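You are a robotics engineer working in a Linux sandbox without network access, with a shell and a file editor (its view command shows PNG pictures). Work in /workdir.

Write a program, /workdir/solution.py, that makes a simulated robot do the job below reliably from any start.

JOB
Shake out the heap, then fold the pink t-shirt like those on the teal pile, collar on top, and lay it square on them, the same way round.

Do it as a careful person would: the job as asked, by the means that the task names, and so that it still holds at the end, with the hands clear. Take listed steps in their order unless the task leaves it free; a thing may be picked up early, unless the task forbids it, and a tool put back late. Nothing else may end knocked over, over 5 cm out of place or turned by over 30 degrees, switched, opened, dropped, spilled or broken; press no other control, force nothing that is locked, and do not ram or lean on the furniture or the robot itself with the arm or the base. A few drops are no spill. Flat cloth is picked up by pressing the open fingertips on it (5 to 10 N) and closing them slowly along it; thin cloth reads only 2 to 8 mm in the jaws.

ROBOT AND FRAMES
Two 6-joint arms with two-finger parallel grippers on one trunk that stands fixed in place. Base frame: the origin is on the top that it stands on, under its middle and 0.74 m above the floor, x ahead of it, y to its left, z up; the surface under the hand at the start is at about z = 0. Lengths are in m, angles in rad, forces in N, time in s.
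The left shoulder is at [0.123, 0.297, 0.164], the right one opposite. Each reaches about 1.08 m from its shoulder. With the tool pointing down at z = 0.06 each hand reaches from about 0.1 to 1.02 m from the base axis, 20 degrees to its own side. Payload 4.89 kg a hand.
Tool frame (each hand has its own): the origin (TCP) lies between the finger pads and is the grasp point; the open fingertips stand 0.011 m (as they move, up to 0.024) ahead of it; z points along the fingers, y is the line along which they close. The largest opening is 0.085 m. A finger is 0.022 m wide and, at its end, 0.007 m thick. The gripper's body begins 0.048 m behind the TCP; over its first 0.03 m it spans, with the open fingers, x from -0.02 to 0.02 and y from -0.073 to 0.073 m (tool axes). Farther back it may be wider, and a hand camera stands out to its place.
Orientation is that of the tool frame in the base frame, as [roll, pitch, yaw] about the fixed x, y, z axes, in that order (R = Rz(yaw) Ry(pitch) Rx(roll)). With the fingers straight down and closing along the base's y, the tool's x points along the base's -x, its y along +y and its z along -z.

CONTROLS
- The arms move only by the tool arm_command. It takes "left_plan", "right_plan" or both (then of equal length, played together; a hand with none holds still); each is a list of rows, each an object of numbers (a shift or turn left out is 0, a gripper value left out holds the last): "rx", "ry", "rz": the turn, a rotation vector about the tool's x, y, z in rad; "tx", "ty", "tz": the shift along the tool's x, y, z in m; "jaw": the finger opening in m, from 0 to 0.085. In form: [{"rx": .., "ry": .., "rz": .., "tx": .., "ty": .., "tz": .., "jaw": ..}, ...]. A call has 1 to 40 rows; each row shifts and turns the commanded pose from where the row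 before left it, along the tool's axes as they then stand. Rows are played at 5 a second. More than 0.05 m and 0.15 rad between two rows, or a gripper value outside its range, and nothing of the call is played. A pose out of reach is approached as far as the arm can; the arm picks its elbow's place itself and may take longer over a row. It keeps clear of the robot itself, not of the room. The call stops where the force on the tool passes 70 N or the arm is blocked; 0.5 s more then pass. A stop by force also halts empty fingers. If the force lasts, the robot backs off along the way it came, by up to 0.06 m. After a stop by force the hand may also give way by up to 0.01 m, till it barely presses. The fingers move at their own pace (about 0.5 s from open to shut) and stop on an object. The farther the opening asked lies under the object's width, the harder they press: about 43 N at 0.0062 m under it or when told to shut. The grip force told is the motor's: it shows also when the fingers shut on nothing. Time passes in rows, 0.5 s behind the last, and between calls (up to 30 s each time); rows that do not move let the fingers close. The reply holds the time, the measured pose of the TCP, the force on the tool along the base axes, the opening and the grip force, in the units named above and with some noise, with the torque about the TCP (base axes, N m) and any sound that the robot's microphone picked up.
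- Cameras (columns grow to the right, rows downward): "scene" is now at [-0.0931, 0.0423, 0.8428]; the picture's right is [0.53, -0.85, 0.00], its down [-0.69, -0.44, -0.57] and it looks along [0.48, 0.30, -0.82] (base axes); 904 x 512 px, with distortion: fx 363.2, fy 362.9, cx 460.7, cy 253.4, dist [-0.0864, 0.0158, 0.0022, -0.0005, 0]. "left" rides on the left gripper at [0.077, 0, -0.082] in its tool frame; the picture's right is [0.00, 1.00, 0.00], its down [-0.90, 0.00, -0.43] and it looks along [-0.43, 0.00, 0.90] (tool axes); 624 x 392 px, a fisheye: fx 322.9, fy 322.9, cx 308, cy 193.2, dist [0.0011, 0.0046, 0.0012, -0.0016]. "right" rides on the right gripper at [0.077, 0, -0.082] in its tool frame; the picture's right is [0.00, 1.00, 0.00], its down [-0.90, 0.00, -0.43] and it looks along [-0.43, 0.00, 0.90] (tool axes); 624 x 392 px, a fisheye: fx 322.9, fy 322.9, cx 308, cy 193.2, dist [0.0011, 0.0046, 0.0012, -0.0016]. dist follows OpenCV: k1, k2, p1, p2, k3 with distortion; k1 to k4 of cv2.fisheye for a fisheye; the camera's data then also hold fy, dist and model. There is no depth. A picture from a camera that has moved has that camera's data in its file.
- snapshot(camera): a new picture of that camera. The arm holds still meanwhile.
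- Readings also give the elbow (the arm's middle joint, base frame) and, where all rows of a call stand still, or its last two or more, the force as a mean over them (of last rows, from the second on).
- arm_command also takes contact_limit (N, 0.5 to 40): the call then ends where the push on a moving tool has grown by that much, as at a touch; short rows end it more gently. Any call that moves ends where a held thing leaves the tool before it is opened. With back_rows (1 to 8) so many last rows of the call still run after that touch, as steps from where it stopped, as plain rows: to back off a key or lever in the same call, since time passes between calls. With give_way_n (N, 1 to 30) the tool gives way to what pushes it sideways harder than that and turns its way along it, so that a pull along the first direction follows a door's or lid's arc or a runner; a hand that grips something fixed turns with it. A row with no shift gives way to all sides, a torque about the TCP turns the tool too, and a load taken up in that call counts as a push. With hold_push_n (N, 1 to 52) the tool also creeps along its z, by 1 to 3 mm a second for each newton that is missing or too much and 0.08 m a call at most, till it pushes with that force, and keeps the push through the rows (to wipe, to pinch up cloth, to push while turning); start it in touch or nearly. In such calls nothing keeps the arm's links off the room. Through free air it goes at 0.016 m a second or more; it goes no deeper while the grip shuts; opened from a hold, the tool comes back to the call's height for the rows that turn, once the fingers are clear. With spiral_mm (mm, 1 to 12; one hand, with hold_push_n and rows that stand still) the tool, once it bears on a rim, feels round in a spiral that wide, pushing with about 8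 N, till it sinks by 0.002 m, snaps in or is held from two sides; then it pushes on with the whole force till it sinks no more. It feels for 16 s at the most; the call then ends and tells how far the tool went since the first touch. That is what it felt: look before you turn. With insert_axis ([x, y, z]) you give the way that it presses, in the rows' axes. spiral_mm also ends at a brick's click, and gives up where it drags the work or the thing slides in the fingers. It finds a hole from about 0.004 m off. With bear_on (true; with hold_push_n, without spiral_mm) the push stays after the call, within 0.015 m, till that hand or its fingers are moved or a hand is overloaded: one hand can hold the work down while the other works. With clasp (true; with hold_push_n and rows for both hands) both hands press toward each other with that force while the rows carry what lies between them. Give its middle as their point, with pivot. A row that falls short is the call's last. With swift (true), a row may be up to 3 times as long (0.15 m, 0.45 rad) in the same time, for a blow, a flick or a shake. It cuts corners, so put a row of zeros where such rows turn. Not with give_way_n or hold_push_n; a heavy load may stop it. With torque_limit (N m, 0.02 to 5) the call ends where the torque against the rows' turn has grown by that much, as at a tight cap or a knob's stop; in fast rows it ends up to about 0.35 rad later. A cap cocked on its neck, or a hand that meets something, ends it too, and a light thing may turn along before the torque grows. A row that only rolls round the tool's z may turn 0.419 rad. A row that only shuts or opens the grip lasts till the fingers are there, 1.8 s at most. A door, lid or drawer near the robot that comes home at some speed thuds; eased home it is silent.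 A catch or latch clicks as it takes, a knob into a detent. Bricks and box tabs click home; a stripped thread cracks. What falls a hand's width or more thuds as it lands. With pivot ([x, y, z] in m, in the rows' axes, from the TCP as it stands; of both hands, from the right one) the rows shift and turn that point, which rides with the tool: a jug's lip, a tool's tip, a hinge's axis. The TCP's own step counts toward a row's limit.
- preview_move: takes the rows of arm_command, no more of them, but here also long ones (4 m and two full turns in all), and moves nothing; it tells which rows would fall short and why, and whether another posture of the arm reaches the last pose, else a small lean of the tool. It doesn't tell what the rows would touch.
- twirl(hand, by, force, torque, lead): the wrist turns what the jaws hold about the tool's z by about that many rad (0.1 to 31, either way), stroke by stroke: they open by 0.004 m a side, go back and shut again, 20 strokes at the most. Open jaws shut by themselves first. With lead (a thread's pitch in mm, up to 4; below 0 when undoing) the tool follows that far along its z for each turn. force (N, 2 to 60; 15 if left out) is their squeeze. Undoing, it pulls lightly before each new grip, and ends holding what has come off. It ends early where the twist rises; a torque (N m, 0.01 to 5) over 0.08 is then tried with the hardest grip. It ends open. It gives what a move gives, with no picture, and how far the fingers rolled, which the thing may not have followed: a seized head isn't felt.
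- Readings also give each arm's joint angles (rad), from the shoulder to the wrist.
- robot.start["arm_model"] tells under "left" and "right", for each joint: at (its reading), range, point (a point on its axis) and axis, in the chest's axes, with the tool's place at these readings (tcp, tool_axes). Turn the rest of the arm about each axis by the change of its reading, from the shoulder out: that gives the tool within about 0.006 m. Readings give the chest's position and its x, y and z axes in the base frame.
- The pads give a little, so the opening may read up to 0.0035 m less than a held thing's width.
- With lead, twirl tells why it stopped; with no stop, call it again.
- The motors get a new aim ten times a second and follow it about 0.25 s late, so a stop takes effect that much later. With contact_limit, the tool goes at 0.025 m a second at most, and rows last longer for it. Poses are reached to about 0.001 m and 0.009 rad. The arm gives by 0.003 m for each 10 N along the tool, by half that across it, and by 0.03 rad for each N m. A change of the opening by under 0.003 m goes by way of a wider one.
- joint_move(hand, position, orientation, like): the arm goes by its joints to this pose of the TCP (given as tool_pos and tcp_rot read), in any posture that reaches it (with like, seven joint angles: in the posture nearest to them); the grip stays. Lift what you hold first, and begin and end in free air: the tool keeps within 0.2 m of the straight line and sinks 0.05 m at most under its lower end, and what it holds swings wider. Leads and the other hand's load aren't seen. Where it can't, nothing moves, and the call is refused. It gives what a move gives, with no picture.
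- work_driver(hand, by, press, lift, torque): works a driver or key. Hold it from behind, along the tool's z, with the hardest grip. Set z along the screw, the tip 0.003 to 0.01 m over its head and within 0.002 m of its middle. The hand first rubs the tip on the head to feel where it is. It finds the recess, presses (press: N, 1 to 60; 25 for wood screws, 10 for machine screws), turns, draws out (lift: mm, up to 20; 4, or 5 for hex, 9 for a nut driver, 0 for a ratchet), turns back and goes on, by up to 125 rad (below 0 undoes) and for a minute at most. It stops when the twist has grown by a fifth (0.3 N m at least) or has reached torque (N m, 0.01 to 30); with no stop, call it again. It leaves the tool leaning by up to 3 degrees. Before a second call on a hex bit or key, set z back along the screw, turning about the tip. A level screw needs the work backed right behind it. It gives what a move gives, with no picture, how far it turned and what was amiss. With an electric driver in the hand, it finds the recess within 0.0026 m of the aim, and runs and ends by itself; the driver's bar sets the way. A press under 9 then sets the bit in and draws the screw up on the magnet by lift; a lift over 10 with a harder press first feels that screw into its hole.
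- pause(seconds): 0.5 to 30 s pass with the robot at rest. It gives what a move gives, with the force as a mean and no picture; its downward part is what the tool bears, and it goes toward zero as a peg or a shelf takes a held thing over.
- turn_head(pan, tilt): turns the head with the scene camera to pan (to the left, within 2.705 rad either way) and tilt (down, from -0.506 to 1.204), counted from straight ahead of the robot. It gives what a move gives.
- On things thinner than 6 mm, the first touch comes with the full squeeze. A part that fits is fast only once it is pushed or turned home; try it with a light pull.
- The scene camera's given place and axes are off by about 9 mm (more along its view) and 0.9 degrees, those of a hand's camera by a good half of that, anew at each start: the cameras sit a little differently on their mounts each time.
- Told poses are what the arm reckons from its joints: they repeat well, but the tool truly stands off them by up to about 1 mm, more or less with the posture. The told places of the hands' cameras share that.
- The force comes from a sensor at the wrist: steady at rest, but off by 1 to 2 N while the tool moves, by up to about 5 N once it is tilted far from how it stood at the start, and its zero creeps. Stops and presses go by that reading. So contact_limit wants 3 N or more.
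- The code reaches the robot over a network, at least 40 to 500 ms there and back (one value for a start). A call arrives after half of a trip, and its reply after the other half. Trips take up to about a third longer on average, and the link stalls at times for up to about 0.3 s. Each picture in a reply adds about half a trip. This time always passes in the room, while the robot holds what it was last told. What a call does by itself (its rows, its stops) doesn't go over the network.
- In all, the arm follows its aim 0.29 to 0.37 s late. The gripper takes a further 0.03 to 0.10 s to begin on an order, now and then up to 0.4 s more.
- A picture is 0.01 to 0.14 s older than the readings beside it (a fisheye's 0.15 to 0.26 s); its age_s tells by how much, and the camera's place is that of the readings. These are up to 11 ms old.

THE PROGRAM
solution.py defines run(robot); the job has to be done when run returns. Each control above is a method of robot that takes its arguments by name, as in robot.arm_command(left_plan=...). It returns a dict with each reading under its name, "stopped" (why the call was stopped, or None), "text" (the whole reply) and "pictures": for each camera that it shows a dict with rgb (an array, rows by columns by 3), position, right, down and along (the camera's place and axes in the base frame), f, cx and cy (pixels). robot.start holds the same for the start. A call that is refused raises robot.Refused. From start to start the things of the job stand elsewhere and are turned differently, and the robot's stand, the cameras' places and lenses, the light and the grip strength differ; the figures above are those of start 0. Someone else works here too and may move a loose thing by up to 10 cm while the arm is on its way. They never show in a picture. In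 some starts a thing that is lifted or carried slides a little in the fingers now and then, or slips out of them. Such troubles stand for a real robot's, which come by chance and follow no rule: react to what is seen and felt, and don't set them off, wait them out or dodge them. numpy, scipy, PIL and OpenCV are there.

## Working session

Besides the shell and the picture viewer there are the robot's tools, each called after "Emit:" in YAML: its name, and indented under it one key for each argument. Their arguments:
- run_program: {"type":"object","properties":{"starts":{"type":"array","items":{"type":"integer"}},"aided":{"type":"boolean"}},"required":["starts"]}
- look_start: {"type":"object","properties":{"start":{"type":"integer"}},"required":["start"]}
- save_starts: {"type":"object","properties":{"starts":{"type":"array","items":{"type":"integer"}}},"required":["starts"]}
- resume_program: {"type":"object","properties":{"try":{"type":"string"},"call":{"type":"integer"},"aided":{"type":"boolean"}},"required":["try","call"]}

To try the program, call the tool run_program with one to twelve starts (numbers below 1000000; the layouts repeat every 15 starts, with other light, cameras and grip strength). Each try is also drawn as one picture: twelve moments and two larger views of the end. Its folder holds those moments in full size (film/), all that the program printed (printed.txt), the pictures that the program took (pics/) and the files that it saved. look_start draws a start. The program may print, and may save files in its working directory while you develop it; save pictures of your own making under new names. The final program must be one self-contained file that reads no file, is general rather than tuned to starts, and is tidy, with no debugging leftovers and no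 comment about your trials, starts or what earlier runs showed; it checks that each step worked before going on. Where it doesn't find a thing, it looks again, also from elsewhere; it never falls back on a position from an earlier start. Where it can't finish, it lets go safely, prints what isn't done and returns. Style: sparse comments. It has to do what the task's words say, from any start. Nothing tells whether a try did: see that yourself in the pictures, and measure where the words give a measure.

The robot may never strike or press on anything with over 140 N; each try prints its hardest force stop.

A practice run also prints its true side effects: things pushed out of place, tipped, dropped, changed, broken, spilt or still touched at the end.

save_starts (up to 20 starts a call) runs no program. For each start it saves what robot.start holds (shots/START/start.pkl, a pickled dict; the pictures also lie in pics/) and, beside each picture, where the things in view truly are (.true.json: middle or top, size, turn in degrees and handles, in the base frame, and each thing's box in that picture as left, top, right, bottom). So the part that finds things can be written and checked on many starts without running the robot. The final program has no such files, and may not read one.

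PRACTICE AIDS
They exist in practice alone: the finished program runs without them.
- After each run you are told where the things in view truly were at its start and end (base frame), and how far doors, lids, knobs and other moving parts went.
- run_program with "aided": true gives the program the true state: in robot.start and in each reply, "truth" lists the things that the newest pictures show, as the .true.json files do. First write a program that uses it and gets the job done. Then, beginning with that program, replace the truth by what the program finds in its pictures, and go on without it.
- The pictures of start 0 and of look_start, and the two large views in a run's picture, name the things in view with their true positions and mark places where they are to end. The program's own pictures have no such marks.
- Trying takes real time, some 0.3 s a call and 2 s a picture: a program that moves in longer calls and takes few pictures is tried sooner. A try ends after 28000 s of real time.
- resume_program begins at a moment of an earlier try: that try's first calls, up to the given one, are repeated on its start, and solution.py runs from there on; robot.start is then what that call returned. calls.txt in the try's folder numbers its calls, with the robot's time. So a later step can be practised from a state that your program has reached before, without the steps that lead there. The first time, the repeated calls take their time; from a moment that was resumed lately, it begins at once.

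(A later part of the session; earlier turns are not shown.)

View /tmp/b.png

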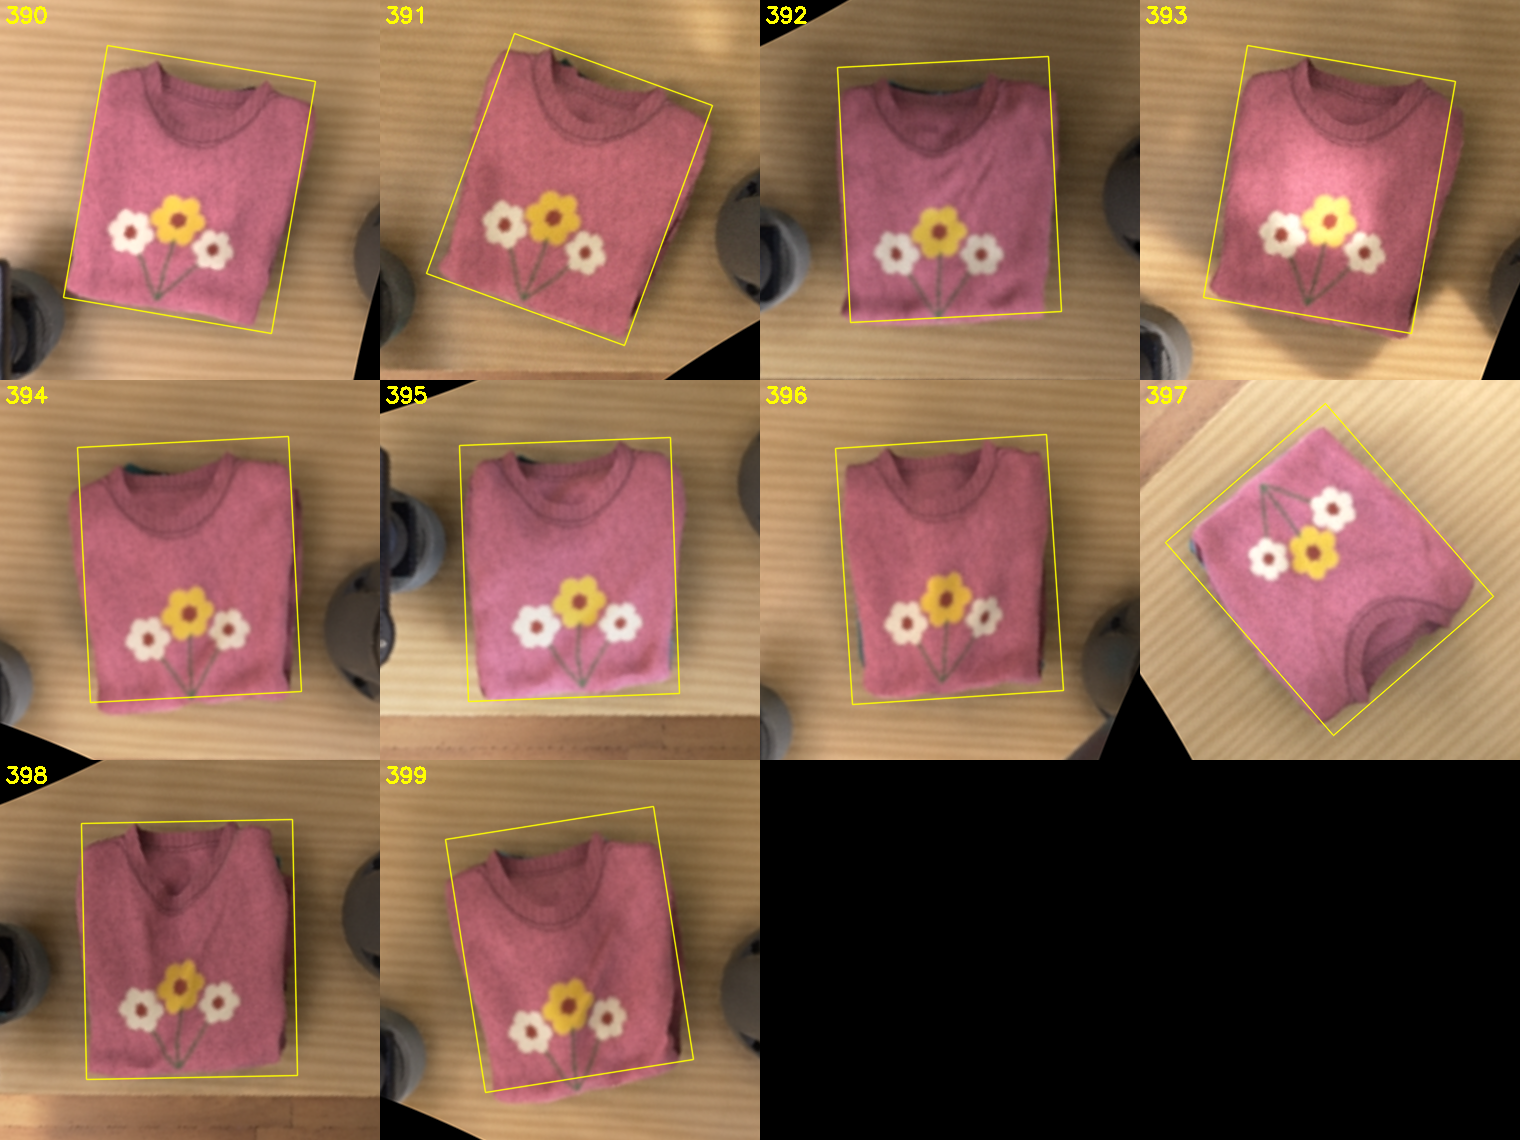

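View /tmp/c.png

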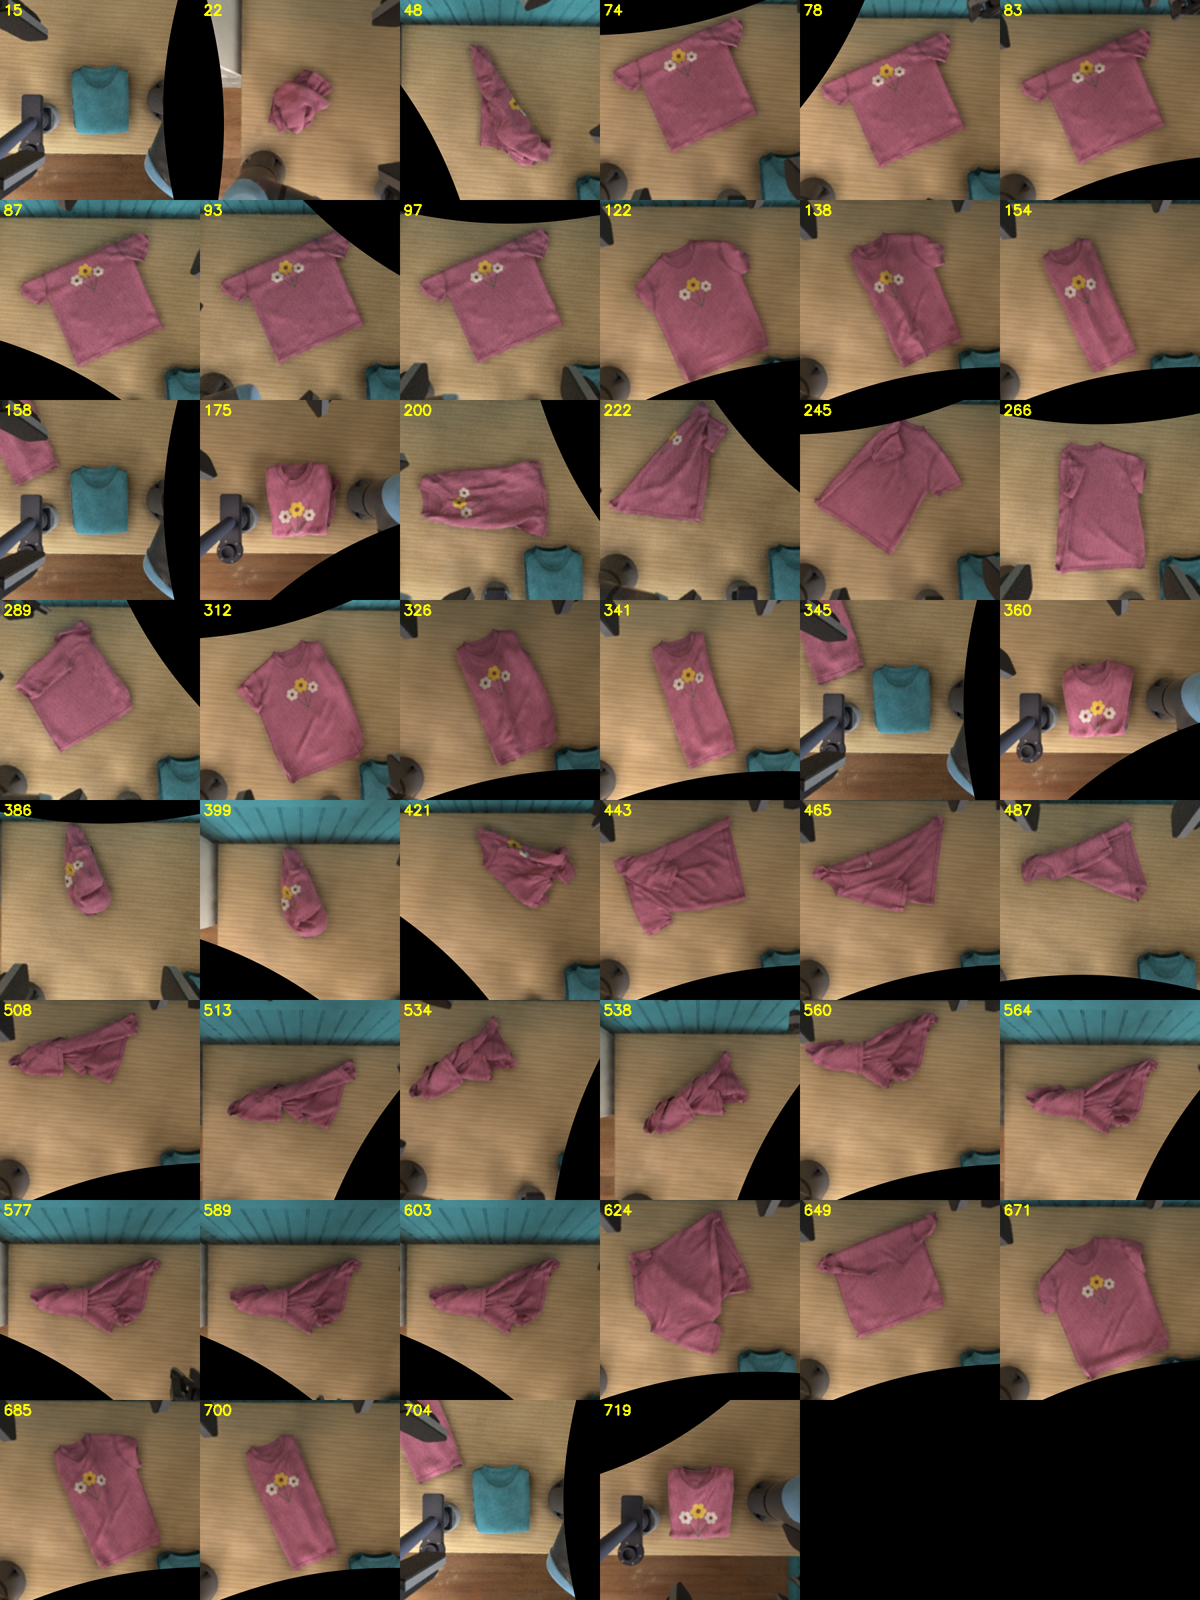

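View /workdir/runs/038_start392/film.png

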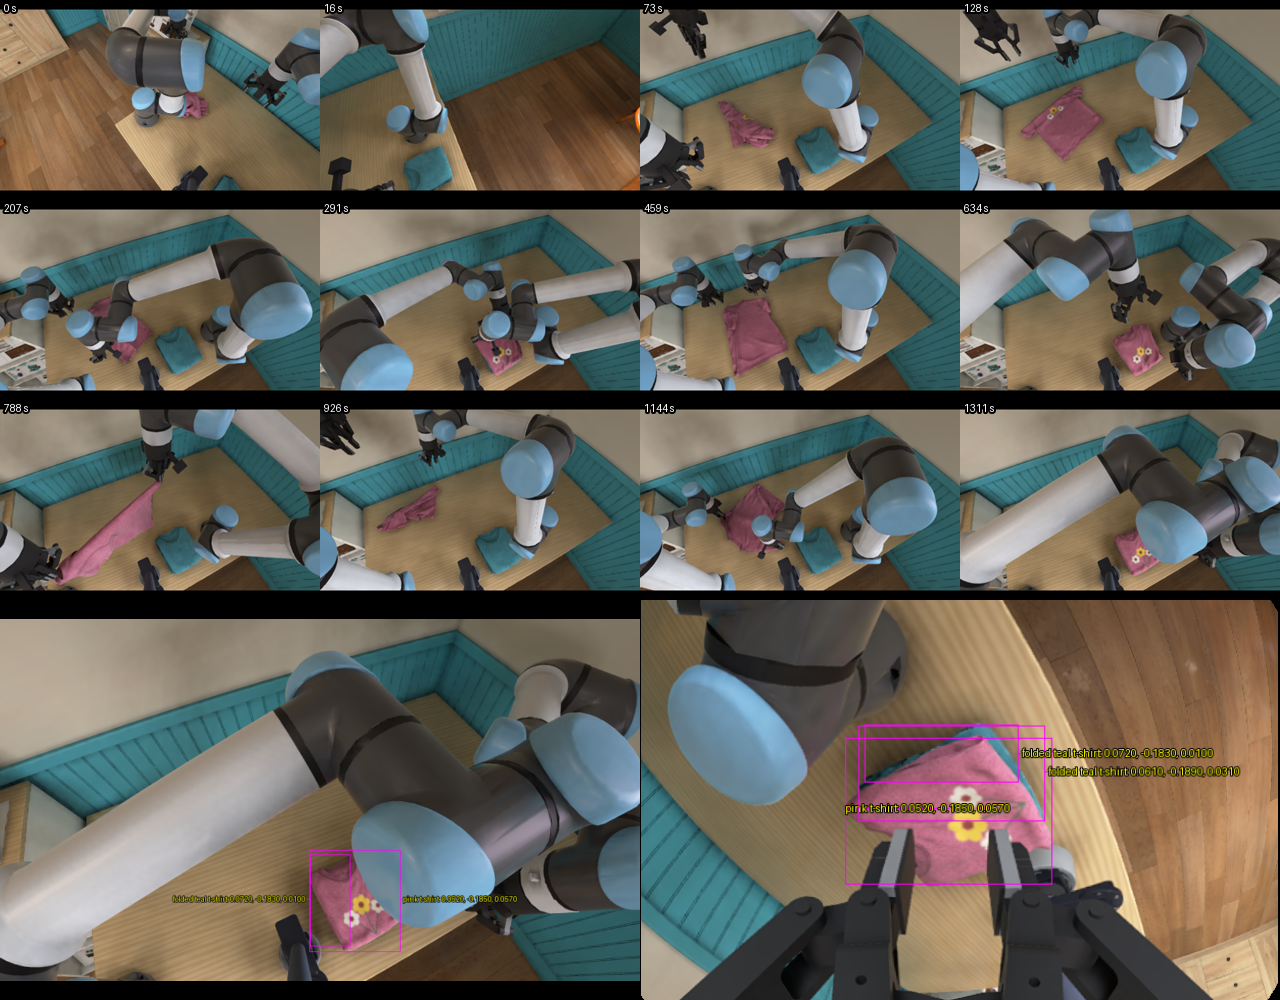

